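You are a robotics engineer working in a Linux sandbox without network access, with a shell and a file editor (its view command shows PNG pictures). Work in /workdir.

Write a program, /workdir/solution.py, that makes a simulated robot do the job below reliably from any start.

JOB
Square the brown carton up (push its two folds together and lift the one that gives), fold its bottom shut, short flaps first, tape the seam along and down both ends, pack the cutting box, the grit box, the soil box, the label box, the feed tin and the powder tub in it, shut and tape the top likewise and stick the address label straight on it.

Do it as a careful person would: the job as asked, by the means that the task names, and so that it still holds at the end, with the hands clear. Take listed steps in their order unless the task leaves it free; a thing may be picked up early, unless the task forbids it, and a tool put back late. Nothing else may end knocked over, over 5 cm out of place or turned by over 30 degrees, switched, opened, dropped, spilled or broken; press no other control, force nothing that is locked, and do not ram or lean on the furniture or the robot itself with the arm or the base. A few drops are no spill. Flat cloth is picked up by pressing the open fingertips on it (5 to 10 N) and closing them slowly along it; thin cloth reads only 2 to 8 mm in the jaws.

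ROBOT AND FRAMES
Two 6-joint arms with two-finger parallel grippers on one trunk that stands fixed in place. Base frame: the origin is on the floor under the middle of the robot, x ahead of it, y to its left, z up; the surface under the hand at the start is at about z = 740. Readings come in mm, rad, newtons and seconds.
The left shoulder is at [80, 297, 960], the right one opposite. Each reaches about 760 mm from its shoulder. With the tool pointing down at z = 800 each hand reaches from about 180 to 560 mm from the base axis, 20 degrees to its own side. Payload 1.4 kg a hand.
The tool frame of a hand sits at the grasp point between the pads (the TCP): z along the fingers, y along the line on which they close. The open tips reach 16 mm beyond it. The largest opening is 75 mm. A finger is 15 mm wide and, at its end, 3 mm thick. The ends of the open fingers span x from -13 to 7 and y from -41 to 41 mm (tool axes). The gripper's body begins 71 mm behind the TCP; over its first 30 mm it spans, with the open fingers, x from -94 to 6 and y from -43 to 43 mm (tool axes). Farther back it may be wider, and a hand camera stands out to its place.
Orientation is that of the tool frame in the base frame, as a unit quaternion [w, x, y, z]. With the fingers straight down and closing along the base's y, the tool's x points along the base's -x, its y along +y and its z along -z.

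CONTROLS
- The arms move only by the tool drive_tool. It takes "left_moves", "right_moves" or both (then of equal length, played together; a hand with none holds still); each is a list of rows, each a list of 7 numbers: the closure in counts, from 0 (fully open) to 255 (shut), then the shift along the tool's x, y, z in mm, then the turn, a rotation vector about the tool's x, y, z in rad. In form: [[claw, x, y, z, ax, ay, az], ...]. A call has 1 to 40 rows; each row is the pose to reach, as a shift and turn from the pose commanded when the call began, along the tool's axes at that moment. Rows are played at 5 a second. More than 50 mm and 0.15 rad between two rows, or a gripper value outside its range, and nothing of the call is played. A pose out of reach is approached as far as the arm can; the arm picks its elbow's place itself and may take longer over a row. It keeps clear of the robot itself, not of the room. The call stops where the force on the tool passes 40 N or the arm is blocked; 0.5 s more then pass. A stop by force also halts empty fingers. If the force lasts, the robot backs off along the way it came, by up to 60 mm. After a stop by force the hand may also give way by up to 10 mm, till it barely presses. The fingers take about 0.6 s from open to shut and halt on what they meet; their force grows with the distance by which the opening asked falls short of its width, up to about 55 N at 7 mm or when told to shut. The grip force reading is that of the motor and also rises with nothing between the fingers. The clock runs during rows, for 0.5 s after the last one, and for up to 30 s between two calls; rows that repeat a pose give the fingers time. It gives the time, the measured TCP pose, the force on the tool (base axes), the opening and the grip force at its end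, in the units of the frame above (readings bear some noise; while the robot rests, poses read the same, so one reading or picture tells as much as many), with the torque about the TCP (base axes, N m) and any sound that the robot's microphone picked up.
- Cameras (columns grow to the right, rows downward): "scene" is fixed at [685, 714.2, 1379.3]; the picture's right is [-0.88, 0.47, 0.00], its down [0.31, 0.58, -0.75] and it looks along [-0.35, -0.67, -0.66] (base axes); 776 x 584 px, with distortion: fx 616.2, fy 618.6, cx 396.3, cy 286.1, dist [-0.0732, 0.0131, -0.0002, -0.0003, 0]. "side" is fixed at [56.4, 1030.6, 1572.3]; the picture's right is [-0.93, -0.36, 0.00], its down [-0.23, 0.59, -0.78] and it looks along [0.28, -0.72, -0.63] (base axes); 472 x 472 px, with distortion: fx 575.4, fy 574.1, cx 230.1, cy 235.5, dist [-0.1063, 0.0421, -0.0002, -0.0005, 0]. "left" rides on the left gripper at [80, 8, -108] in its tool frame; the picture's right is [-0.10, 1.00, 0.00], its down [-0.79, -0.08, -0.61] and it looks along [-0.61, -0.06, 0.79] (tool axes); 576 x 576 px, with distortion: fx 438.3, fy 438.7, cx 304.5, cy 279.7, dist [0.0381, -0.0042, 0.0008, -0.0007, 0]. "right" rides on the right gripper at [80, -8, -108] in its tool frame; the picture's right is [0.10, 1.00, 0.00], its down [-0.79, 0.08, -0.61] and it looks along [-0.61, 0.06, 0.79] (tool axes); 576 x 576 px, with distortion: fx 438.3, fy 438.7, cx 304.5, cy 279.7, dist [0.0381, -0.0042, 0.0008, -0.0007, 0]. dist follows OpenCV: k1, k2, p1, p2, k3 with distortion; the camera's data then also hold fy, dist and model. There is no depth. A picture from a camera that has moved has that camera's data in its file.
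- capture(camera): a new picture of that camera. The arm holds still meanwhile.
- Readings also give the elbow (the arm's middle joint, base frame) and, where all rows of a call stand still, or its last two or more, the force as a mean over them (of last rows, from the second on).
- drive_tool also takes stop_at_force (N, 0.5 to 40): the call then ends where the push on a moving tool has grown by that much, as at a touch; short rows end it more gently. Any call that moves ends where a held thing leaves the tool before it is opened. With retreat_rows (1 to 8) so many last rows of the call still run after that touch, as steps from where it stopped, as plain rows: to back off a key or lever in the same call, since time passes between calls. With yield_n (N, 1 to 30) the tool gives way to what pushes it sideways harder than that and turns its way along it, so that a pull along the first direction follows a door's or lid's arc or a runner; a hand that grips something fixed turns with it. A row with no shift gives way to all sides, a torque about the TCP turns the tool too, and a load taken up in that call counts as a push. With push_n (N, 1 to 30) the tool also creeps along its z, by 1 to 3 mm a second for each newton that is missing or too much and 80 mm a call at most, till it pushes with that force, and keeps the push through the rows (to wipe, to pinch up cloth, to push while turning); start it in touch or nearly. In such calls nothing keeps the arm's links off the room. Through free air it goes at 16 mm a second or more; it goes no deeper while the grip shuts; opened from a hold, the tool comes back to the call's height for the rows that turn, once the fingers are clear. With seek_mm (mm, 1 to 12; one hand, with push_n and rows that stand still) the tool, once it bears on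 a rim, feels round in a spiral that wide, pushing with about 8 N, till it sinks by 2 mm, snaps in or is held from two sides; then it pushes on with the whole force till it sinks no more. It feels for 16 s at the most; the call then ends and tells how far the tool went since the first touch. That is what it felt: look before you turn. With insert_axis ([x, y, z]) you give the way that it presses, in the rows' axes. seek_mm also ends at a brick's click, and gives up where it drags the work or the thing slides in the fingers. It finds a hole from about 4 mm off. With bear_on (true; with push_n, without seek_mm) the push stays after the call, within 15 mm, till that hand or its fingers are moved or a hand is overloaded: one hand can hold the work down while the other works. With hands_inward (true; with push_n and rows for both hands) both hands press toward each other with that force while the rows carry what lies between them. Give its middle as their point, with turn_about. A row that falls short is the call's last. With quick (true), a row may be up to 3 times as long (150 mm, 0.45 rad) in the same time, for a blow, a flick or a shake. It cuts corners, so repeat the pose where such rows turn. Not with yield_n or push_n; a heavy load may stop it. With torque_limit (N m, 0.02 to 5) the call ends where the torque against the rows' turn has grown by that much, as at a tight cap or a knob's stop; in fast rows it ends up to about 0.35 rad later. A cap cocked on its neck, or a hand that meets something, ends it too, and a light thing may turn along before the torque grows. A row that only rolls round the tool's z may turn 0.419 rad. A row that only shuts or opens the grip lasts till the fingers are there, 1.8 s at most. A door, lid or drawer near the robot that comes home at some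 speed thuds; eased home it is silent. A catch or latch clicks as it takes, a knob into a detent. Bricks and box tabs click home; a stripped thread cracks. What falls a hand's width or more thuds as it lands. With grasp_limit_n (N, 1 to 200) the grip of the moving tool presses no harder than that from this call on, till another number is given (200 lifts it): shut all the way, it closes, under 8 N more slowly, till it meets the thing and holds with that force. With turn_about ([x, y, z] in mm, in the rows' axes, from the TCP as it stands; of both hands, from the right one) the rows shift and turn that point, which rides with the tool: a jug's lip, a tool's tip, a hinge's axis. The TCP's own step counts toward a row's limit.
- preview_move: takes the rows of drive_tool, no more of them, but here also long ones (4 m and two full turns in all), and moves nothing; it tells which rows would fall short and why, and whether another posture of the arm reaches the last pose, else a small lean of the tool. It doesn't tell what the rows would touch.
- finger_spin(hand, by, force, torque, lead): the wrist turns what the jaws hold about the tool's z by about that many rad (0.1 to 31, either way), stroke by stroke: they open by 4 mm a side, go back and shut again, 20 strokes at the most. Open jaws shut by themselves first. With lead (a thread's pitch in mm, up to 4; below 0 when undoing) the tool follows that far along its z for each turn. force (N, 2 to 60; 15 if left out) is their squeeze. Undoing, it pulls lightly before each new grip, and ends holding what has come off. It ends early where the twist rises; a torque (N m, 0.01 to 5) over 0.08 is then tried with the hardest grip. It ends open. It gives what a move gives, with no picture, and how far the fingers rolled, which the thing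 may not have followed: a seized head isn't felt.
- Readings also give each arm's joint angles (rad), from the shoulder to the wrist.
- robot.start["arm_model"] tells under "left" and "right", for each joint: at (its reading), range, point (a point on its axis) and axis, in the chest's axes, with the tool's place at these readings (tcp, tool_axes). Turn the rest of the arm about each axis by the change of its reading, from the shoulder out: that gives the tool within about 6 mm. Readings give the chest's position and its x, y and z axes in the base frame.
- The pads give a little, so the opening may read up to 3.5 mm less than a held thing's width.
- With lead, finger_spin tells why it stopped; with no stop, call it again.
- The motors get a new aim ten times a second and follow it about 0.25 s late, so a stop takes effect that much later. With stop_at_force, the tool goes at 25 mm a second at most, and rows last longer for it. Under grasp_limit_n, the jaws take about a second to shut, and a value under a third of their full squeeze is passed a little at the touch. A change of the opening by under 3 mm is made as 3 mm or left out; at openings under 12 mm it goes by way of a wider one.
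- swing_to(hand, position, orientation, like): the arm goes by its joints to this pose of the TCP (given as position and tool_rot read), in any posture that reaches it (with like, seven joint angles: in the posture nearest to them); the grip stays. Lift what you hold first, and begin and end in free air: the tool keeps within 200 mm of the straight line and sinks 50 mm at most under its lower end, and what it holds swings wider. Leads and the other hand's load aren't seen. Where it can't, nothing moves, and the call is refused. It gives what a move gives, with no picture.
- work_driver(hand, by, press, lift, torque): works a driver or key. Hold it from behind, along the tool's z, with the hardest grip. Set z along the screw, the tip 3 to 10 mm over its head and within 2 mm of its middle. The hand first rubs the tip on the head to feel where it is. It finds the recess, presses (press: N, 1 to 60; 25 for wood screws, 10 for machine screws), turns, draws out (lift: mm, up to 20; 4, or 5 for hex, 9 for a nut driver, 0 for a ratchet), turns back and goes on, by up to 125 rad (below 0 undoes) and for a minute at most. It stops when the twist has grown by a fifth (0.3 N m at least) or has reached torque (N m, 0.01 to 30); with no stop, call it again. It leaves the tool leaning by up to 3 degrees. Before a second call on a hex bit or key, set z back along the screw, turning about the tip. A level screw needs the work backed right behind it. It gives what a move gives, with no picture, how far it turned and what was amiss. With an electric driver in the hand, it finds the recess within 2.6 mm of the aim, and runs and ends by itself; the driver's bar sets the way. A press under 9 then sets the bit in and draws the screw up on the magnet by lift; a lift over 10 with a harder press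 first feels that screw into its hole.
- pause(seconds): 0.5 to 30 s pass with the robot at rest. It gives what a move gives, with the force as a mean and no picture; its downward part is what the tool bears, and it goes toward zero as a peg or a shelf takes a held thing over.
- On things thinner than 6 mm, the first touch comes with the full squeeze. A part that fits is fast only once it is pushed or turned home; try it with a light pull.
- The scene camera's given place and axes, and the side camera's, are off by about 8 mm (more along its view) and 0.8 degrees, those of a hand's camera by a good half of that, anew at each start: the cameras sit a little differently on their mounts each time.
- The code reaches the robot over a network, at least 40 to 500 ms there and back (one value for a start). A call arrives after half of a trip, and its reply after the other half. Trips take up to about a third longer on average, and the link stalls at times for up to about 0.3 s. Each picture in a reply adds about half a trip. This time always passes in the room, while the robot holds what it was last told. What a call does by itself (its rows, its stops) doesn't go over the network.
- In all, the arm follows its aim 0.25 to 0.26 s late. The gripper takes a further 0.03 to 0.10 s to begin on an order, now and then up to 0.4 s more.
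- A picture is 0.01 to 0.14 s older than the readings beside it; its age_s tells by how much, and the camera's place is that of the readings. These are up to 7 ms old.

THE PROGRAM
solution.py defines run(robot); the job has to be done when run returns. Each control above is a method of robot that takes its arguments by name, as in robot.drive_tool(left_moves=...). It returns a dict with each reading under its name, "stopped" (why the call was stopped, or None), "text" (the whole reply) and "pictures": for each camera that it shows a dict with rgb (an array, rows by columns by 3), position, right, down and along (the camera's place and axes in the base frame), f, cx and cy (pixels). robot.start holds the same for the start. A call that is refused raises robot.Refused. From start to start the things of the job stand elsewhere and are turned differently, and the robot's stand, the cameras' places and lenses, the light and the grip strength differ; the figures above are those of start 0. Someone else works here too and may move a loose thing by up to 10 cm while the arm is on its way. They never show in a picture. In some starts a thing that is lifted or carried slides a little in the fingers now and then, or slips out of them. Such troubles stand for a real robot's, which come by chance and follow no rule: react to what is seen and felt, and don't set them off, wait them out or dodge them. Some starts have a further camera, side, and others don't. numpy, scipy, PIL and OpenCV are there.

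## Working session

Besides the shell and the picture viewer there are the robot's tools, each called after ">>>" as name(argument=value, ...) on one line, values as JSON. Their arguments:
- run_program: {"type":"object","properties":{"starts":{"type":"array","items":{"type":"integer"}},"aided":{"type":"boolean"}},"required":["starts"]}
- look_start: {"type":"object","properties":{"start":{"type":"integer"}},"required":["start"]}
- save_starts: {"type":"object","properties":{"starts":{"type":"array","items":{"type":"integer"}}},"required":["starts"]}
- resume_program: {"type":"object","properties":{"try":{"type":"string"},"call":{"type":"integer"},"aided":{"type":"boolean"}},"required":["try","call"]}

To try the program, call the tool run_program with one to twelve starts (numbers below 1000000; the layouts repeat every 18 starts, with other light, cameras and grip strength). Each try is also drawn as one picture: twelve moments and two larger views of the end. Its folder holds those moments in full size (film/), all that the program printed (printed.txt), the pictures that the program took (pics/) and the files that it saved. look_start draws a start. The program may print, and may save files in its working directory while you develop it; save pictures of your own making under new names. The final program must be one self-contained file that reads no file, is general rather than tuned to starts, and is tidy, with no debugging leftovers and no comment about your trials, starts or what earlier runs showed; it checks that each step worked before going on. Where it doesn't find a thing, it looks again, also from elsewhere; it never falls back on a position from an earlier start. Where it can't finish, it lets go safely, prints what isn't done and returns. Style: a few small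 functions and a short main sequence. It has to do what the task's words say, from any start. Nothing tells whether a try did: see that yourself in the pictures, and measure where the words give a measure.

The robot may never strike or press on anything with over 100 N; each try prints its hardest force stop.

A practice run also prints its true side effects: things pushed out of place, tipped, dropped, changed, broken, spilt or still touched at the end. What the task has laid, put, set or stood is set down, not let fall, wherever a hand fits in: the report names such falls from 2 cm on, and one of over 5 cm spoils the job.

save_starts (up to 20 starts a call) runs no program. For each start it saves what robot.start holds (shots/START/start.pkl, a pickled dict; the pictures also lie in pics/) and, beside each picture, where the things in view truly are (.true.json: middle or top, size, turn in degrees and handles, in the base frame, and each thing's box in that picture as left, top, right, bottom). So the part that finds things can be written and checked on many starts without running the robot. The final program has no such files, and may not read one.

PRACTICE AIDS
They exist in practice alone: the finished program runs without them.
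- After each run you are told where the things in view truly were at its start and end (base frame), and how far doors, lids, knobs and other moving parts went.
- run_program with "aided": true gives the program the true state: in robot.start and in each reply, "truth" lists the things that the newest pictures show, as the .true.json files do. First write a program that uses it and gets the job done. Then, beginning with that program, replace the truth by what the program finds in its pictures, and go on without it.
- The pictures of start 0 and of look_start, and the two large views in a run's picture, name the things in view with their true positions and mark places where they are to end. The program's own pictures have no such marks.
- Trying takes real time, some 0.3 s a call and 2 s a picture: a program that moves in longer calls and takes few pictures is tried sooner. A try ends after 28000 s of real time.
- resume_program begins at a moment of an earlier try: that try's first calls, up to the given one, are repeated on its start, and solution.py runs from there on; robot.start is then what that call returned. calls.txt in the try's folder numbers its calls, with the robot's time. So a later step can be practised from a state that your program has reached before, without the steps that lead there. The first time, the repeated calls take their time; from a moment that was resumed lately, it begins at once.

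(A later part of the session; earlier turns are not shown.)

```bash
cd /workdir; cat src/a_geo.py src/b_arm.py
```

```text
"""Makes up a flat carton, packs it, tapes it and labels it. Lengths are mm, forces N, frames 4x4 matrices."""
import contextlib
import functools
import heapq
import itertools
import re
from types import SimpleNamespace as Record

import cv2
import numpy as np
from scipy import ndimage, sparse, spatial
from scipy.spatial.transform import Rotation

A = np.array
X, Y, Z = EYE = np.eye(3)
TABLE = 740.


class Failed(Exception):
    """A step that did not work and cannot be made good."""


class Slipped(Failed):
    """What a hand carried has left it."""


# ---------------------------------------------------------------- geometry

def norm(v):
    return np.linalg.norm(v, axis=-1)


def unit(v):
    return np.asarray(v, float) / (norm(v)[..., None] + 1e-12)


def sin(degrees):
    return np.sin(np.radians(degrees))


def cos(degrees):
    return np.cos(np.radians(degrees))


def skew(v):
    return np.cross(EYE, np.asarray(v, float)[..., None, :])


def rot(vector):
    angle, K = norm(vector)[..., None, None], skew(unit(vector))
    return EYE + np.sin(angle) * K + (1 - np.cos(angle)) * K @ K


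def rotvec(R):
    return Rotation.from_matrix(R.reshape(-1, 3, 3)).as_rotvec().reshape(R.shape[:-1])


def turn(axis, degrees):
    return rot(np.radians(degrees)[..., None] * axis)


def angle(a, b):
    """Degrees between two directions."""
    return np.degrees(np.arccos(np.clip((unit(a) * unit(b)).sum(-1), -1, 1)))


def apart(R, S):
    """Degrees between two orientations."""
    return np.degrees(np.arccos(np.clip(((R * S).sum((-1, -2)) - 1) / 2, -1, 1)))


def heading(v):
    return np.degrees(np.arctan2(v[..., 1], v[..., 0]))


def axes(z, x):
    """The orientation with this z axis whose x axis is nearest to x."""
    y = unit(np.cross(z, x))
    return np.stack(np.broadcast_arrays(np.cross(y, unit(z)), y, unit(z)), -1)


def pose(p=(0, 0, 0), R=EYE):
    T = np.zeros(np.broadcast_shapes(np.shape(p)[:-1], R.shape[:-2]) + (4, 4))
    T[..., :3, :3], T[..., :3, 3], T[..., 3, 3] = R, p, 1
    return T


def pos(T):
    return T[..., :3, 3]


def ori(T):
    return T[..., :3, :3]


inv = np.linalg.inv


def times(R, v):
    return (R @ np.asarray(v, float)[..., None])[..., 0]


def apply(T, points):
    return times(ori(T), points) + pos(T)


def moved(T, shift):
    return pose(pos(T) + shift, ori(T))


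def placed(point, R, offset):
    """The pose with orientation R whose own point `offset` lies at `point`."""
    return pose(point - times(R, offset), R)


def between(T, U, part, offset=(0, 0, 0)):
    """Poses on the way from T to U on which their point `offset` goes straight."""
    part = np.asarray(part, float)[..., None]
    R = ori(T) @ rot(part * rotvec(ori(T).swapaxes(-1, -2) @ ori(U)))
    return placed((1 - part) * apply(T, offset) + part * apply(U, offset), R, offset)


def box(T, size):
    return Record(T=T, half=A(size, float) / 2)


def rim(half):
    """Points round a box at half its height, in its own frame."""
    counts = np.ceil(half[:2] / 12).astype(int) + 1
    return A([(x * half[0], y * half[1], 0) for x in np.linspace(-1, 1, counts[0]) for y in np.linspace(-1, 1, counts[1]) if 1 in (abs(x), abs(y))])


# ---------------------------------------------------------------- the arms' build

HANDS = ('left', 'right')
SIDE = {'left': 1, 'right': -1}
DOWN = axes(-Z, -X)
FORWARD = axes(X, -Z)
TIP, BEYOND = A([-1., 0, 16]), A([0, 0, 60.])
FINGER = ((14.5, -8, 3), (0, -17, 6), (-20, -30, 9), (-35, -48, 15), (-52, -75, 24))    # z, least x, thickness
JOINTS = ((Z, (60, 0, 960)), (Y, (20, 0, 0)), (Y, (0, 0, 264)), (Y, (245, 0, 60)), (Z, (74, 0, 0)), (X, (0, 0, 0)))
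LOW = A([-2.5, -1.536, .3, -1.536, -1.536, -2.059])
HIGH = A([2.5, 2.059, 3.054, 1.536, 1.536, 2.059])
STIFFNESS = A([80, 80, 80, 10, 10, 10.])                  # of the motors, N m / rad
FLEX = np.radians([.05, .05, .03, .35, 1.4, .6])          # behind the motors, rad / N m
GIVE = FLEX / 2                                           # the same under a load on the tool
FRICTION = np.radians([.27, .57, .55, .45, .48, .39])     # how far a joint trails its command
MASSES = ((1, (0, 0, 132), 1.4), (2, (122, 0, 55), 1.), (3, (40, 0, 20), .45), (4, (0, 0, 0), .4), (5, (70, 0, 0), .7))


def links(hand, q):
    """The frames of the six links and of the tool."""
    T, frames = pose(300 * SIDE[hand] * Y), []
    for (axis, offset), a in zip(JOINTS, np.moveaxis(q - [0, 0, np.pi / 2, 0, 0, 0], -1, 0)):
        T = T @ pose(offset, rot(a[..., None] * axis))
        frames.append(T)
    return frames + [T @ pose((166.3, 0, -44), FORWARD)]


def joints(hand, T):
    """The joint angles for a tool pose, and their least margin to a limit (below 0: out of reach)."""
    x, y, z = np.moveaxis(apply(T, (-44, 0, -166.3)) - (60, 300 * SIDE[hand], 960), -1, 0)
    swivel = np.arctan2(y, x)
    R = rot(-swivel[..., None] * Z) @ ori(T) @ FORWARD.T
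    pitch = np.arctan2(-R[..., 2, 0], R[..., 0, 0])
    out, up, fore = np.hypot(x, y) - 20 - 74 * np.cos(pitch), z + 74 * np.sin(pitch), np.hypot(245, 60)
    bend = np.arccos(np.clip((out ** 2 + up ** 2 - 264 ** 2 - fore ** 2) / (2 * 264 * fore), -1, 1))
    shoulder = np.arctan2(out, up) - np.arctan2(fore * np.sin(bend), 264 + fore * np.cos(bend))
    elbow = bend + np.arctan2(60, 245)
    q = np.stack([swivel, shoulder, elbow, (pitch - shoulder - elbow + 1.5 * np.pi) % (2 * np.pi) - np.pi,
                  np.arcsin(np.clip(R[..., 1, 0], -1, 1)), np.arctan2(-R[..., 1, 2], R[..., 1, 1])], -1)
    return q, np.minimum(np.minimum(q - LOW, HIGH - q).min(-1), (264 + fore - np.hypot(out, up)) / 100)


def torques(frames, point, force):
    """The joint torques (N m) of a force that acts at a point."""
    return np.stack([(times(ori(T), axis) * np.cross(point - pos(T), force)).sum(-1) / 1000
                     for T, (axis, _) in zip(frames, JOINTS)], -1)


def sag(frames):
    """How far the joints bend under the arm's own weight."""
    return FLEX * sum(torques(frames, apply(frames[k], centre), -9.81 * mass * Z) * (np.arange(6) <= k)
                      for k, centre, mass in MASSES)


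def hull(hand, width):
    """Balls that outline an arm, as rows of link, x, y, z and radius."""
    balls = [(1, 0, 0, z, 42) for z in (130, 200, 264)] + [(2, x, 0, 60, 38) for x in (60, 120, 180, 245)]
    balls += [(3, 40, 0, 45, 35), (3, 74, 0, 58, 38), (4, 0, 0, 0, 34), (4, 45, 0, 0, 34),
              (6, 80, 8 * SIDE[hand], -108, 21), (6, 52, 0, -115, 9), (6, 36, 0, -117, 9), (6, 20, 0, -120, 9)]
    balls += [(6, x, y, -80, 10) for x in (-84, -58, -30, -4) for y in (-33, 0, 33)]
    balls += [(6, x, side * (width / 2 + 22), -66, 9) for x in (-85, -58, -30, -3) for side in (-1, 1)]
    for z, back, thick in FINGER:
        balls += [(6, x, side * (width + thick) / 2, z, thick / 2) for side in (-1, 1)
                  for x in np.linspace(back + thick / 2, 6 - thick / 2, 2 if z > -10 else 3)]
    return A(balls, float)


def ball_centres(hand, q, balls):
    frames = np.stack(links(hand, q), -3)
    return apply(frames[..., balls[:, 0].astype(int), :, :], balls[:, 1:4])


def clearance(points, boxes, table=True):
    """Each point's distance from the table top and the nearest box (below 0: inside)."""
    flat = points.reshape(-1, 3).astype(np.float32)
    least = flat[:, 2] - np.float32(TABLE if table else 0)
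    for b in boxes:
        d = np.abs(ori(b.T).T.astype(np.float32) @ (flat - pos(b.T).astype(np.float32)).T) - b.half[:, None].astype(np.float32)
        least = np.minimum(least, np.sqrt((np.maximum(d, 0) ** 2).sum(0)) + np.minimum(d.max(0), 0))
    return least.reshape(points.shape[:-1])


def spread_orientations():
    k = np.arange(260)
    z = times(turn(Z, 137.508 * k), np.stack([np.sqrt(1 - (k / 130 - .996) ** 2), 0 * k, k / 130 - .996], -1))
    z = z[(z[:, 2] < .2) & (z[:, 0] > -.45)]
    return (axes(z, X + Z + .01 * Y)[:, None] @ turn(Z, np.arange(0, 360, 18))).reshape(-1, 3, 3)


ORIENTATIONS = spread_orientations()
BODY = [box(pose(middle), size) for middle, size in (((0, 0, 890), (300, 860, 60)), ((0, 0, 800), (336, 500, 100)), ((0, 0, 1250), (120, 100, 700)),
                                                     ((60, 300, 950), (90, 90, 70)), ((60, -300, 950), (90, 90, 70)))]

# ---------------------------------------------------------------- moving the arms

SHORT, CROWDED = 'out of reach', 'the other arm is in the way'


class Arm:
    """One arm: where it truly is, where it is meant to be, and the command that puts it there."""

    def __init__(self, hand, error):
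        self.hand, self.side = hand, SIDE[hand]
        self.error = error              # joint zeros, place of the foot, seat of the camera
        self.width, self.force = 75., np.zeros(3)
        self.point = TIP                # where the force acts, in the tool's frame
        self.load, self.least = [], 0   # balls round what is held, and the least opening that holds it
        self.held = self.hold = None    # what it has taken, and the hand's pose in that thing's frame
        self.sighted = None             # the frame of what it holds, in the tool's frame, as its camera saw it
        self.weight, self.centre = 0., TIP
        self.sense, self.trim = np.zeros(6), np.zeros(6)

    def take(self, reply):
        w, x, y, z = reply[self.hand + '_tool_rot']
        self.read = pose(reply[self.hand + '_position'], Rotation.from_quat([x, y, z, w]).as_matrix())
        self.opening, self.felt = reply[self.hand + '_width'], A(reply[self.hand + '_ft_force'])

    @property
    def bent(self):
        q = joints(self.hand, self.read)[0]
        frames = links(self.hand, q)
        return q + sag(frames) - GIVE * self.torque(frames, self.force, self.point)

    def torque(self, frames, force, point):
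        return torques(frames, apply(frames[-1], point), force) + torques(frames, apply(frames[-1], self.centre), self.weight * Z)

    @property
    def T(self):
        return moved(links(self.hand, self.bent + self.error[:6])[-1], self.error[6:9])

    def angles(self, T, force=np.zeros(3), point=None):
        """The readings that belong to a true pose, the lead that makes a force there, and the margin to the limits."""
        T = moved(T, -self.error[6:9])
        q, margin = joints(self.hand, T)
        frames = links(self.hand, q)
        torque = self.torque(frames, force, self.point if point is None else point)
        q = q - self.error[:6] - sag(frames) + GIVE * torque
        lead = torque / STIFFNESS
        return q, lead, np.minimum(np.minimum(q + lead - LOW, HIGH - q - lead).min(-1), np.maximum(margin, 0) * 3 + margin)

    @property
    def ahead(self):
        """How far the point on which the force acts lies from its aim."""
        return apply(self.T, self.point) - apply(self.aim, self.point)

    def balls(self, width=None):
        return np.vstack([hull(self.hand, self.width if width is None else width)] + [(6, *b) for b in self.load])

    def forget(self):
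        """After a stop the robot takes the measured pose for its command."""
        self.raw, self.aim = self.read, self.T
        self.force, self.sense, self.trim = np.zeros(3), np.zeros(6), np.zeros(6)

    def commands(self, path, forces):
        """Joint commands along a path that make up for the joints' errors, friction and softness."""
        q, lead, _ = self.angles(path, forces)
        last, rows = self.angles(self.aim, self.force)[0], []
        for now, push in zip(q, lead):
            step, last = now - last, now
            self.trim = self.trim * np.exp(-np.abs(step) / np.where(step * self.trim < 0, .003, .1))
            self.sense = np.clip(self.sense + step / .003, -1, 1)
            rows.append(now + push + FRICTION * self.sense + self.trim)
        return np.clip(rows, LOW + .01, HIGH - .01)


class Rig:
    """The robot, moved by true poses and by the forces that the hands are to exert."""

    def __init__(self, robot):
        self.robot, self.error, self.heard = robot, np.zeros(42), set()
        self.errors = {name: self.error[slot] for name, slot in SLOTS.items()}
        self.fixed = [name for name in robot.start['pictures'] if name not in HANDS]
        self.arms = [Arm(hand, self.errors[hand]) for hand in HANDS]
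        self.left, self.right = self.arms
        self.take(robot.start)
        for arm in self.arms:
            self.zero(arm)

    def take(self, reply):
        self.clock = reply.get('clock', getattr(self, 'clock', 0))
        for arm in self.arms:
            if arm.hand + '_position' in reply:
                arm.take(reply)

    def call(self, name, **arguments):
        reply = getattr(self.robot, name)(**arguments)
        self.take(reply)
        self.heard.update(*(re.findall(r'\w+', line) for line in re.findall('heard: (.*)', reply['text'])))
        return reply

    def other(self, arm):
        return self.right if arm is self.left else self.left

    def shoot(self, name):
        return Shot(self, name, self.call('capture', camera=name)['pictures'][name])

    def wait(self, seconds):
        self.call('pause', seconds=float(np.clip(seconds, .5, 30)))

    def zero(self, arm):
        """Makes the robot's command known by setting it to the pose that is read."""
        T = arm.read
        x, y, z, w = Rotation.from_matrix(ori(T)).as_quat()
        try:
            self.call('swing_to', hand=arm.hand, position=pos(T).tolist(), orientation=[w, x, y, z])
            arm.unsure = False
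        except self.robot.Refused:
            arm.unsure = True
        arm.forget()
        arm.raw = T

    def send(self, commands, widths=None, **options):
        """Plays joint commands {arm: rows}, with more rows where the steps are long. Tells why it stopped, if it did."""
        poses = {arm: np.concatenate([[arm.raw], links(arm.hand, q)[-1]]) for arm, q in commands.items()}
        steps = np.max([np.maximum(norm(np.diff(pos(T), axis=0)) / 46, apart(ori(T[1:]), ori(T[:-1])) / 8)
                        for T in poses.values()], axis=0)
        index, part = A([(i, (k + 1) / n) for i, n in enumerate(np.floor(steps).astype(int) + 1) for k in range(n)]).T
        for first in range(0, len(index), 40):
            i, moves, ends = index[first:first + 40].astype(int), {}, {}
            for arm, T in poses.items():
                rows = between(T[i], T[i + 1], part[first:first + 40])
                ends[arm], rows = rows[-1], inv(arm.raw) @ rows
                width = widths[arm][i] if widths else np.full(len(i), arm.width)
                moves[arm.hand + '_moves'] = np.c_[np.clip(255 * (1 - width / 75), 0, 255), pos(rows), rotvec(ori(rows))].tolist()
            reply = self.call('drive_tool', **moves, **options)
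            for arm in poses:
                arm.raw = ends[arm]
                if arm.load and (arm.opening < arm.least or 'left the tool' in reply['text']):
                    self.after_stop({**reply, 'text': ''}, commands, widths, i) if reply['stopped'] else self.zero(arm)
                    arm.load, arm.weight = [], 0
                    raise Slipped(f'something slipped out of the {arm.hand} hand')
            if reply['stopped']:
                return self.after_stop(reply, commands, widths, i)
            if 'out of reach' in reply['text']:
                for arm in poses:
                    self.zero(arm)
                return CROWDED if 'other arm' in reply['text'] else SHORT

    def after_stop(self, reply, commands, widths, index):
        """A stop slackens both arms: renews the push of one that stood still, and goes on if nothing was amiss."""
        for arm in self.arms:
            arm.raw, arm.unsure = arm.read, True
        row = re.search(r'stopped in row (\d+)', reply['text'])
        rest = slice(index[int(row[1]) - 1 if row else -1], None)
        still = {arm: arm.commands(A([arm.aim] * 2), arm.force) for arm in self.arms if arm not in commands and arm.force.any()}
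        harmless = 'left the tool' in reply['text']
        if still:
            self.send(still)
        if harmless:
            return self.send({arm: q[rest] for arm, q in commands.items()}, widths and {arm: w[rest] for arm, w in widths.items()})
        for arm in commands:
            self.zero(arm)
        return reply['stopped']

    def move(self, paths, forces=None, speed=150, rest=0, widths=None, **options):
        """Moves arms together along {arm: poses}; the {arm: forces} that they exert and their widths change from pose to pose."""
        keys, states = {}, {}
        for arm, path in zip(paths, np.broadcast_arrays(*[np.reshape(path, (-1, 4, 4)) for path in paths.values()])):
            keys[arm] = np.concatenate([[arm.aim], path])
            states[arm] = np.tile(np.r_[arm.force, arm.width], (len(keys[arm]), 1))
            states[arm][1:, :3], states[arm][1:, 3] = (forces or {}).get(arm, arm.force), (widths or {}).get(arm, arm.width)
        spans = np.max([np.max([norm(np.diff(apply(T, arm.point), axis=0)) / speed,
                                apart(ori(T[1:]), ori(T[:-1])) / min(38, 12 + speed / 5),
                                norm(np.diff(states[arm], axis=0) / (12, 12, 12, 25))], axis=0) for arm, T in keys.items()], axis=0)
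        clock = np.r_[0, np.cumsum(spans + 1e-6)]
        count = int(np.ceil(clock[-1] * 5))
        u = np.interp(np.arange(1, count + rest + 1) / count * clock[-1], clock, np.arange(len(clock)))
        i = np.minimum(u.astype(int), len(spans) - 1)
        commands, openings = {}, {}
        for arm, T in keys.items():
            state = states[arm][i] + (u - i)[:, None] * (states[arm][i + 1] - states[arm][i])
            commands[arm], openings[arm] = arm.commands(between(T[i], T[i + 1], u - i, arm.point), state[:, :3]), state[:, 3]
            arm.aim, arm.force, arm.width = T[-1], state[-1, :3], state[-1, 3]
        return self.send(commands, openings, **options)

    def grip(self, arm, width, **options):
        arm.width = width
        return self.move({arm: arm.aim}, rest=3, **options)

    def settle(self, *arms, within=1., tries=4):
        """Corrects what is left of the position error of hands that touch nothing."""
        for _ in range(tries):
            commands = {}
            for arm in arms:
                if max(norm(arm.ahead), 2 * apart(ori(arm.T), ori(arm.aim))) > within:
                    now = joints(arm.hand, arm.read)[0]
                    want, lead, _ = arm.angles(arm.aim, arm.force)
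                    short, lag = want - now, joints(arm.hand, arm.raw)[0] - now - lead
                    way = np.sign(short)
                    lag = np.where(np.abs(short) > .0008, way * np.maximum(way * lag, .75 * FRICTION), lag - short)
                    arm.sense = np.clip(lag / FRICTION, -1, 1)
                    arm.trim = np.clip(lag - FRICTION * arm.sense, -.04, .04)
                    commands[arm] = arm.commands(A([arm.aim] * 2), arm.force)
            if not commands or self.send(commands):
                return

    def room(self, arm, q, balls, boxes, partner=None):
        """The free distance round each ball of an arm: to the boxes, and to the other arm at a pose (False: leave it out)."""
        centres = ball_centres(arm.hand, q, balls)
        room = clearance(centres, BODY + boxes)
        local = apply(inv(links(arm.hand, q)[1])[..., None, :, :], centres)
        own = norm(local - np.clip(local[..., 2:], 0, 264) * Z) - 45
        room = np.where(balls[:, 0] > 3, np.minimum(room, own), room)
        if partner is not False:
            other = self.other(arm)
            theirs = other.balls()
            theirs = theirs[theirs[:, 4] > 4]
            points = ball_centres(other.hand, joints(other.hand, other.aim if partner is None else partner)[0], theirs)
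            bulk = theirs[:, 4] + 8 + 10 * (theirs[:, 0] < 4)
            gaps = [(spatial.distance.cdist(part, points) - bulk).min(-1) for part in np.array_split(centres.reshape(-1, 3), room.size // 4000 + 1)]
            room = np.minimum(room, np.concatenate(gaps).reshape(room.shape) - 10 * (balls[:, 0] < 4))
        return room - balls[:, 4]

    def strain(self, arm, poses, boxes, force=np.zeros(3), width=None, partner=None, point=None):
        """A cost for each pose: near 0 with room to spare, over 20 at a joint's limit or in a collision."""
        point = arm.point if point is None else point
        q, _, margin = arm.angles(poses, force, point)
        cost = (np.maximum(0, .22 - margin) / .09) ** 2 + 50 * (margin < .02)
        balls = arm.balls(width)
        reach = np.where(balls[:, 0] < 6, 200, np.hypot(balls[:, 1] - point[0], balls[:, 3] - point[2]))
        balls, need, fit = balls[reach > 22], np.minimum(20, reach[reach > 22] / 5), margin > 0
        if fit.any():
            room = (self.room(arm, q[fit] + arm.error[:6], balls, boxes, partner) / need).min(-1)
            cost[fit] += 8 * np.maximum(0, 1 - room) ** 2 + 12 * (room < 0)
        return cost

    def route(self, arm, start, goal, boxes, partner=None):
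        """The poses on the best way round the boxes and the other arm, and a cost that is over 10 where it grazes them."""
        ends = A([start, goal])
        lifts = [moved(ends, lift * Z - back * ends[:, :3, 2]) for lift, back in ((0, 60), (70, 0), (140, 0), (130, 80), (240, 0))]
        spots = [pose((x, y * arm.side, z), turn(Y, -50) @ DOWN) for x in (330, 450) for y in (-60, 150, 380) for z in (1000, 1150)]
        nodes, margin = joints(arm.hand, np.concatenate([ends, *lifts, spots]))
        nodes = np.vstack([np.clip(nodes[:2], LOW, HIGH), nodes[2:][margin[2:] > .05]])
        balls = arm.balls()
        need = np.minimum(22, self.room(arm, nodes[:2], balls, boxes, partner) - 1)
        origin = ball_centres(arm.hand, nodes[:2], balls)

        def leg(i, j):
            size = np.abs(nodes[i] - nodes[j]).max()
            return np.linspace(nodes[i], nodes[j], int(size / .04) + 2)

        def cost(i, j):
            q = leg(i, j)
            gone = norm(ball_centres(arm.hand, q, balls)[:, None] - origin)
            lack = np.minimum(22, (need + gone / 6).min(1)) - self.room(arm, q, balls, boxes, partner)
            return ((np.maximum(0, lack.max(-1)) / 7) ** 3).sum()

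        queue, done = [(0, True, (0,))], set()
        while True:
            total, checked, route = heapq.heappop(queue)
            if route[-1] in done:
                continue
            if not checked:
                heapq.heappush(queue, (total + cost(*route[-2:]), True, route))
            elif route[-1] == 1:
                break
            else:
                done.add(route[-1])
                for j in set(range(len(nodes))) - done:
                    heapq.heappush(queue, (total + .1 + norm((nodes[j] - nodes[route[-1]]) * [1, 1, 1, .6, .6, .3]), False, route + (j,)))
        path = links(arm.hand, np.vstack([leg(i, j)[1:] for i, j in zip(route, route[1:])]))[-1]
        path[-1] = goal
        return path, total

    def make_way(self, arm):
        """Draws an arm up and away from the other."""
        mine, theirs = [ball_centres(a.hand, joints(a.hand, a.aim)[0], a.balls()) for a in (arm, self.other(arm))]
        gaps = mine[:, None] - theirs
        away = unit((gaps / norm(gaps)[..., None] ** 5).sum((0, 1)))
        self.move({arm: moved(arm.aim, 50 * (away + arm.side * Y) * (1, 1, 0) + 40 * Z)})

    def travel(self, arm, goal, boxes, speed=200, rest=0):
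        """Takes an arm round the boxes and the other arm to a pose."""
        other, nearest = self.other(arm), links(arm.hand, np.clip(joints(arm.hand, goal)[0], LOW, HIGH))[-1]
        for attempt in range(4 * (norm(pos(nearest) - pos(goal)) < 35)):
            if arm.unsure:
                self.zero(arm)
            path, cost = self.route(arm, arm.aim, goal, boxes)
            note('cost', 'route' + arm.hand[0], cost * (cost > 12))  # DEV
            stopped = self.move({arm: path}, speed=speed, rest=rest)
            if not stopped and (arm.unsure or norm(arm.ahead) > 14 or apart(ori(arm.T), ori(goal)) > 4):
                note('astray', arm.hand, arm.ahead, apart(ori(arm.T), ori(goal)))  # DEV
                self.zero(arm)
                stopped = self.move({arm: goal})
            if norm(pos(arm.T) - pos(goal)) < 40:
                return
            if stopped == CROWDED:
                self.make_way(other if attempt % 2 and not other.force.any() else arm)
            else:
                self.move({arm: moved(arm.aim, 30 * Z)})
        raise Failed(f'the {arm.hand} arm does not get where it should')


def smoothest(orientations, costs, stiffness=1.):
    """Picks one orientation for each stage so that their costs and the turns between them are least."""
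    keep = [np.argsort(c)[:500] for c in costs]
    options = [np.broadcast_to(orientations, (len(costs),) + orientations.shape[-3:][-3:])[i][k] for i, k in enumerate(keep)]
    total, back = costs[0][keep[0]], []
    for before, now, c, k in zip(options, options[1:], costs[1:], keep[1:]):
        turns = 3 - now.reshape(-1, 9) @ before.reshape(-1, 9).T
        ways = total + 15 * stiffness * turns
        back.append(ways.argmin(1))
        total = ways.min(1) + c[k]
    picks = [total.argmin()]
    for b in back[::-1]:
        picks.insert(0, b[picks[0]])
    return A([o[i] for o, i in zip(options, picks)]), max(c[k[i]] for c, k, i in zip(costs, keep, picks))
```

```bash
cd /workdir; cat src/c_model.py src/e_see.py src/l_job.py
```

```text
# ---------------------------------------------------------------- the carton's build

LENGTH, WIDTH, HEIGHT, FLAP, CARD = 240., 170., 101., 86., 3.5
TOP = HEIGHT / 2 + CARD / 2


class Carton:
    """x runs along the long walls, z along the tube. The flaps are counted +x, +y, -x, -y, first at the +z end."""

    def __init__(self, T, corner=90., flaps=(0,) * 8):
        self.T, self.corner, self.flaps = T, corner, A(flaps, float)

    def but(self, **changes):
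        return Carton(**{**vars(self), **changes})

    def folded(self, angles):
        flaps = self.flaps.copy()
        flaps[list(angles)] = list(angles.values())
        return self.but(flaps=flaps)

    def wall(self, k):
        """A wall's frame: at its middle, x outward, z along the tube."""
        across = times(turn(Z, self.corner), X)
        middle, out = (WIDTH / 2 * across, Y) if k % 2 else (LENGTH / 2 * X, np.cross(across, Z))
        sign = 1 if k % 4 < 2 else -1
        return self.T @ pose(sign * (middle + CARD / 2 * out), axes(Z, sign * out))

    def flap(self, k):
        """A flap's frame: at the middle of its crease, x outward, z toward its free edge."""
        end = pose(R=turn(X, 180. * (k > 3))) @ pose((0, 0, HEIGHT / 2 - (0 if k % 2 else 4)))
        return self.wall(k) @ end @ pose(R=turn(Y, -(self.flaps[..., k])))

    def panels(self):
        spans = (WIDTH, LENGTH) * 4
        walls = [box(self.wall(k), (CARD, spans[k], HEIGHT - (0 if k % 2 else 8))) for k in range(4)]
        return walls + [box(self.flap(k) @ pose(FLAP / 2 * Z), (CARD, spans[k] - 6, FLAP)) for k in range(8)]



# ---------------------------------------------------------------- finding things by the outlines of their colours

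# Hue, and the range of saturation over which a pixel comes to count as this colour.
TINTS = {'card': (-55, .06, .3), 'tape': (-54, .42, .56), 'gun': (-146, .1, .4), 'soil box': (-46, .25, .65), 'feed tin': (-79, .2, .7),
         'powder tub': (19, .1, .4), 'label box': (139, .1, .35), 'cutting box': (-124, .1, .45)}


@functools.lru_cache(32)
def shades(shot):
    """Each pixel's hue, saturation and brightness, freed of the camera's colour cast, and whether it is hidden."""
    logs = np.log(cv2.GaussianBlur(shot.rgb, (0, 0), .7).astype(np.float32) + 8)
    tint = logs[..., ::2] - logs[..., 1:2]
    for radius in (.3, .2):
        some = tint[::4, ::4].reshape(-1, 2)
        tint -= np.median(some[norm(some) <= max(radius, np.percentile(norm(some), 5))], axis=0)
    return (*np.float16([heading(tint), norm(tint), logs.mean(2) - 5]), shot.clear() == 0)


@functools.lru_cache(56)
def colour_map(shot, colour):
    """How much each pixel is of a colour, from 0 to 1; for white and grey, its brightness."""
    hue, chroma, light = np.float32(shades(shot)[:3])
    if colour in TINTS:
        middle, low, high = TINTS[colour]
        return np.clip((chroma - low) / (high - low), 0, 1) * np.clip(2 - np.abs(hue - middle) / 11, 0, 1)
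    return (light - chroma) / .6 if colour == 'white' else np.where(chroma < .25, light / .6, np.nan)


def outline(colour, T, size, count=3):
    """Points round a rectangle or, for one size, a disc in the xy plane of T, and their outward directions."""
    if len(size) == 1:
        outs = times(turn(Z, np.arange(0, 360, 90 / count)), X)
        points = outs * size[0] / 2
    else:
        outs = np.repeat([X, Y, -X, -Y], count, 0)
        points = (outs + np.tile(np.linspace(-.8, .8, count), 4)[:, None] * np.cross(Z, outs)) * (*size, 0) / 2
    back = ori(T).swapaxes(-1, -2)
    return colour, points @ back + pos(T)[..., None, :], outs @ back


def contrast(shots, outlines, gap):
    """For each of a batch of models the sum of the colour steps across its outlines, and how many were in view."""
    total = seen = 0
    for colour, points, outs, *only in outlines:
        pairs = np.stack([points - gap * outs, points + gap * outs]).astype(np.float32)
        for shot in only or shots:
            sharp = colour_map(shot, colour)
            soft = cv2.GaussianBlur(sharp, (0, 0), np.clip(.35 * gap * shot.K[0, 0] / norm(points[0, 0] - pos(shot.T)), .5, 8))
            soft[shades(shot)[3]] = np.nan
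            pixels = shot.project(pairs).reshape(2 * len(points), -1, 2)
            inner, outer = cv2.remap(soft, pixels, None, cv2.INTER_LINEAR, borderValue=np.nan).reshape(pairs.shape[:-1])
            total, seen = total + np.nansum(np.clip(inner - outer, -1, 1), 1), seen + np.isfinite(inner - outer).sum(1)
    return total, seen


def fit(shots, model, guess, spread, step, gaps=(12, 7, 4, 2.5, 1.6), doubt=np.inf):
    """The numbers within `spread` of a guess for which a model's outlines fit best, and the mean colour step there.

    `step` is the change of each number that moves the outlines by about 1 mm.
    """
    random, guess, spread, step = np.random.default_rng(0), A(guess, float), A(spread, float), A(step, float)
    count = int(np.clip(np.prod(1 + 1.6 * spread / (gaps[0] * step)), 300, 15000))
    tries = np.vstack([guess, guess + spread * random.uniform(-1, 1, (count, len(guess)))])
    for gap in np.repeat(gaps, 2):
        total, seen = np.hstack([contrast(shots, model(some), gap) for some in np.array_split(tries, len(tries) // 3000 + 1)])
        score = total - ((tries - guess) / doubt) ** 2 @ np.ones(len(guess))
        order, leaders = np.argsort(-score), []
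        while len(order) and len(leaders) < gap:
            kin = norm((tries[order] - tries[order[0]]) / step) < 2.5 * gap
            leaders.append(tries[order[kin][:4]].mean(0))
            order = order[~kin]
        best = score.argmax()
        tries = np.repeat(leaders, 400 // len(leaders), 0)
        tries = np.vstack([leaders, tries + .45 * gap * step * (spread > 0) * random.normal(size=tries.shape)])
    return tries[0], total[best] / (seen[best] + 10)


def flat_pose(numbers, height):
    """Level frames from rows of x, y and heading."""
    return pose(numbers[..., :3] * (1, 1, 0) + height * Z, turn(Z, numbers[..., 2]))


GUN, FEEDER = 'tape gun', 'label feeder'
SIZES = {'powder tub': (43, 43, 40), 'label box': (90, 34, 24), 'feed tin': (51, 51, 38), 'soil box': (90, 54, 40),
         'cutting box': (105, 44, 40), 'grit box': (85, 52, 38), GUN: (307, 125, 58), FEEDER: (142, 120, 75)}
LABEL, LABEL_AT = A([114., 76]), pose((-14, 0, 37.5))


def thing(name, T):
    return Record(name=name, **vars(box(T, SIZES[name])))


def roll_outlines(T, count=3):
    face = T @ pose((37.5, 7.5, 22))
    return [outline('gun', face, (73,), count), outline('card', face, (106,), count)]


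def thing_outlines(name, T):
    length, width, height = SIZES[name]
    top = moved(T, height / 2 * Z)
    if name == FEEDER:
        return [outline('white', T @ LABEL_AT, LABEL, 4)]
    if name == GUN:
        return roll_outlines(T) + [outline('gun', T @ pose((-88.5, -17.5, up)), (126, 22), 5) for up in (-13, 13)]
    if length == width:
        return [outline(name, moved(top, -down * Z), (length,)) for down in (0, 10)]
    if name not in TINTS:
        return [outline('grey', top, (length - 8, .78 * width))]
    return [outline('white', top, (length - 8, .78 * width))] + [outline(name, moved(top, -down * Z), (length, width)) for down in (0, height)]


def fit_thing(shots, name, guess, spread):
    """The thing as it is seen on the table, given how far its x, y and heading may be from a guess; None if it is not seen."""
    length, width, height = SIZES[name]
    numbers, quality = fit(shots, lambda n: thing_outlines(name, flat_pose(n, TABLE + height / 2)),
                           guess, A(spread) * (1, 1, length > width), (1, 1, 140 / length))
    note('thing', name, numbers, quality, shots)  # DEV
    return thing(name, flat_pose(numbers, TABLE + height / 2)) if quality > {GUN: .1, FEEDER: .2}.get(name, .16) else None


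def refit(shots, item, shift=115):
    guess = (*pos(item.T)[:2], heading(item.T[:3, 0]))
    return fit_thing(shots, item.name, guess, (shift, shift, {GUN: 180, FEEDER: 45}.get(item.name, 90)))


def carton_edges(carton):
    """Points on the edges of the carton's panels, and their outward directions."""
    parts = [outline('card', b.T @ pose(R=axes(X, Y)), 2 * b.half[1:], 4)[1:] for b in carton.panels()]
    return [np.concatenate(part, -2) for part in zip(*parts)]


def border(shot, carton):
    """Which of the carton's edge points lie on its border in a picture, and the directions straight across the border there."""
    points, outs = carton_edges(carton)
    normals, covered = np.repeat([b.T[:3, 0] for b in carton.panels()], 16, 0), np.zeros(shot.rgb.shape[:2], np.uint8)
    across = unit(np.cross(np.cross(normals, outs), points - pos(shot.T)))
    across *= np.sign((across * outs).sum(1, keepdims=True))
    for b in carton.panels():
        corners = shot.project(apply(b.T, A(list(itertools.product((-1, 1), repeat=3))) * b.half))
        cv2.fillConvexPoly(covered, cv2.convexHull(np.int32(corners.clip(-5000, 5000))), 1)
    free = ndimage.map_coordinates(covered, shot.project(points + 5 * across).T[::-1], order=0) == 0
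    return free, across[free], np.abs((across * normals).sum(1, keepdims=True))[free] * across[free] * CARD / 2


def resting(carton):
    """The carton raised or lowered on to the table."""
    lowest = np.min([b.T[..., 2, 3] - np.abs(b.T[..., 2, :3]) @ b.half for b in carton.panels()], axis=0)
    return carton.but(T=moved(carton.T, (TABLE - lowest)[..., None] * Z))


def fit_carton(shots, cartons, shift=110, swing=30, corner=5, flaps=0):
    """The carton as it is seen, given the states it may be in and how far its place, heading, corner and flaps may differ; or None."""
    def attempt(carton):
        def varied(n):
            T = pose(n[..., :3] * (1, 1, 0), turn(Z, n[..., 2]) @ ori(carton.T))
            return resting(Carton(T, np.maximum(2, n[..., 3]), n[..., 4:]))

        def model(n):
            points = carton_edges(varied(n))[0]
            return [('card', points[:, free] + skin, across, shot) for shot, (free, across, skin) in zip(shots, borders)]
        upper = (np.arange(8) < 4) == (carton.T[2, 2] > 0)
        numbers, shape = np.r_[pos(carton.T)[:2], 0, carton.corner, carton.flaps], np.r_[corner * (carton.corner > 2), flaps * upper]
        for spread, gaps in ((np.r_[shift, shift, swing, 0 * shape], (18, 10)), (np.r_[5 + corner, 5 + corner, 4, shape], (9, 6)),
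                             (np.r_[4, 4, 2, shape / 3], (5, 3.5)), (np.r_[2, 2, 1, shape / 6], (3, 2))):
            borders = [border(shot, varied(numbers)) for shot in shots]
            numbers = fit(shots, model, numbers, spread, np.r_[1, 1, .45, .5, [.8] * 8], gaps, np.r_[[np.inf] * 3, shape + 1])[0]
        total, seen = contrast(shots, model(numbers[None]), 4)
        return varied(numbers), total[0] / (seen[0] + 10)
    found, quality = max(map(attempt, cartons), key=lambda result: result[1])
    note('carton', found, cartons[0], quality, shots)  # DEV
    return found if quality > .42 else None


def find_board(points):
    """The sloping board, from the features that lie above the other things."""
    high = points[(points[:, 2] > TABLE + 50) & (points[:, 0] > 450)]
    back = high[:, 0] - (high[:, 2] - 873) * np.tan(np.radians(28))
    on = np.abs(back - np.median(back)) < 20
    if on.sum() < 10:
        raise Failed('the board is not seen')
    slope, at = np.polyfit(high[on, 1], back[on], 1)
    low, top = high[on, 1].min(), high[on, 1].max()
    face = pose((at + slope * (low + top) / 2, (low + top) / 2, 873), turn(Z, -np.degrees(slope)) @ turn(Y, 28.))
    return box(face @ pose(30 * X), (60, max(430, 840 - (top - low)), 304))


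class Scene:
    """Where the things are, as last seen."""

    def __init__(self, board):
        self.fixtures, self.things, self.packed, self.carton = [board], {}, [], None
        self.shots = []         # the newest pictures
        self.spot = None        # where the carton is to stand
        self.home = None        # where the tape gun belongs
        self.handy = None       # where it lies ready for taping

    def room(self, *but):
        return self.fixtures + [item for name, item in self.things.items() if name not in but]

    def boxes(self, *but):
        return self.room(*but) + (self.carton.panels() if self.carton else [])

    def on_table(self, points):
        """How far points lie inside the part of the table that the things' first places show to be there."""
        return np.minimum(points[..., 0] - self.near, self.left - points[..., 1])


def seek(rig, scene, what, target, finder, shots=(), arms=None, distance=480):
    """Looks at a place, and again from elsewhere, until the finder sees its thing in the pictures."""
    found, shots = shots and finder(shots), list(shots)
    scene.shots = shots
    for bearing in (45, -10, 80):
        if found:
            return found
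        for arm in rig.arms if arms is None else arms:
            shots.append(look(rig, arm, target, distance, scene.boxes(), -bearing * arm.side))
        shots += [rig.shoot(name) for name in rig.fixed]
        found = finder(shots)
    if not found:
        raise Failed(f'the {what} is not seen')
    return found


def see_thing(rig, scene, name):
    item = scene.things[name]
    arm = rig.left if item.T[1, 3] > -60 else rig.right

    def finder(shots):
        return refit(shots, item) or len(shots) > 3 and refit(shots, item, 240)
    item.T = seek(rig, scene, name, pos(item.T), finder, arms=[arm], distance=360).T
    return item


def see_carton(rig, scene, expected=None, arms=None, **doubts):
    """Finds the carton anew; the first of the expected states is the likely one."""
    expected = expected or [scene.carton]
    scene.carton = expected[0]

    def finder(shots):
        return fit_carton(shots, expected, **doubts) or fit_carton(shots, expected, **{**doubts, 'shift': 230, 'swing': 60})
    scene.carton = seek(rig, scene, 'carton', pos(scene.carton.T), finder, arms=arms)
    return scene.carton


def align_camera(shot, scene):
    """Corrects a fixed camera's place by the outlines of the things, where features have left it off."""
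    free, across, skin = border(shot, scene.carton)
    outlines = [('card', carton_edges(scene.carton)[0][free] + skin, across)]
    outlines += [part for name, item in scene.things.items() for part in thing_outlines(name, item.T)]

    def model(n):
        back = shot.T @ inv(nudge(n)) @ inv(shot.T)
        return [(colour, apply(back[:, None], points), outs) for colour, points, outs in outlines]
    step = np.r_[3, 3, 4, A([1, 1, 3]) / 1200]
    change, quality = fit([shot], model, np.zeros(6), (0, 0, 0, .035, .035, .02), step, (12, 7))
    change, quality = fit([shot], model, change, 3 * step, step, (5, 3.5, 2.5, 2), 4 * step)
    note('align', shot.name, change[:3], 1000 * change[3:], 100 * quality)  # DEV
    if quality > .15:
        shot.error += change
        shot.T = shot.place(shot.error)


def refine_board(shots, board):
    """The board as its outline is seen."""
    face = board.T @ pose(-30 * X) @ pose(R=axes(X, Y))

    def varied(n):
        return pose(pos(face) + n[..., :3] * (1, 1, 0), turn(Z, n[..., 2]) @ ori(face))
    numbers, quality = fit(shots, lambda n: [outline('white', varied(n), (420, 297), 8)], np.zeros(3), (20, 130, 6), (1, 1, .3), (14, 8, 5, 3))
    note('board', numbers, 100 * quality)  # DEV
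    return box(varied(numbers) @ pose(R=axes(X, Y).T) @ pose(30 * X), (60, 436, 304)) if quality > .12 else board


def find_things(rig):
    """Calibrates the arms and cameras and finds everything on the table."""
    shots = survey(rig)
    scene = Scene(find_board(calibrate(rig, shots)))
    for arm in rig.arms:
        arm.aim = arm.T
    regions = {GUN: ((470, -420, 5), (170, 170, 35)), FEEDER: ((690, -260, 0), (180, 200, 40))}
    for name in SIZES:
        guess, spread = regions.get(name, ((480, 200, 0), (320, 300, 90)))
        scene.things[name] = seek(rig, scene, name, A([*guess[:2], TABLE]), lambda s: fit_thing(s, name, guess, spread), shots)
    flat = lying(A([430, 90, TABLE + CARD]), -Y, 2.)
    scene.carton = seek(rig, scene, 'carton', pos(flat.T), lambda s: fit_carton(s, [flat], 190, 35), shots)
    for shot in shots:
        if shot.name in rig.fixed:
            align_camera(shot, scene)
    wall = min(scene.things[GUN].T[1, 3] - 265, -650)       # the table ends at a wall, no nearer than this
    scene.fixtures = [refine_board(shots, *scene.fixtures), box(pose((400, wall - 200, 1100)), (1600, 400, 1200))]
    points = np.vstack([apply(item.T, rim(item.half)) for item in scene.things.values()])
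    scene.near, scene.left = min(points[:, 0].min(), scene.carton.T[0, 3] - 120), points[:, 1].max()
    return scene


# ---------------------------------------------------------------- the job

STEPS = (make_room, square_up, stand_on_end, fold_in, seal, turn_over, pack, fold_in, seal, put_gun_back, label_carton)


def clear_hands(rig, scene):
    """Takes both hands off the work, lays the gun down if it is held, and parks the arms."""
    for arm in rig.arms:
        if arm.force.any():
            rig.move({arm: [arm.aim, moved(arm.aim, 30 * Z - 30 * arm.aim[:3, 2])]}, {arm: 0 * Z}, speed=80)
    for arm in rig.arms:
        if arm.held and arm.held.name == GUN and arm.opening > arm.least:
            leave_gun(rig, scene, arm.held.T)
        elif arm.held:
            find_dropped(rig, scene, arm)
    for arm in rig.arms:
        park(rig, arm, scene.boxes())


def states_of(carton):
    """The states in which a step that was broken off may have left the carton."""
    if abs(carton.T[2, 2]) < .5:
        return [carton] + [carton.but(corner=corner) for corner in (2., 30., 60., 90.) if not carton.flaps.max() > 45]
    shorts, longs = upper_flaps(carton)
    return [carton] + [carton.folded(dict(zip(shorts + longs, (88, 88, *pair)))) for pair in ((45, 0), (0, 45), (45, 45), (90, 90))]


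def persist(rig, scene, step):
    """Does a step; if it fails, clears the hands, looks at the carton and begins it again."""
    for attempt in range(4):
        try:
            if attempt:
                clear_hands(rig, scene)
                see_carton(rig, scene, states_of(scene.carton), corner=10, flaps=15)
            return step(rig, scene)
        except (Failed, rig.robot.Refused) as trouble:
            print('Trouble:', trouble)
    raise Failed(f'"{title(step)}" failed four times')


def title(step):
    return step.__name__.replace('_', ' ')


def run(robot):
    rig, scene, todo = Rig(robot), None, list(STEPS)
    try:
        scene = find_things(rig)
        while todo:
            persist(rig, scene, todo[0])
            todo.pop(0)
    except (Failed, robot.Refused) as trouble:
        print(f'Given up because {trouble}. Not done:', ', '.join(map(title, todo)))
    if scene:
        with contextlib.suppress(Failed, robot.Refused):
            clear_hands(rig, scene)
```

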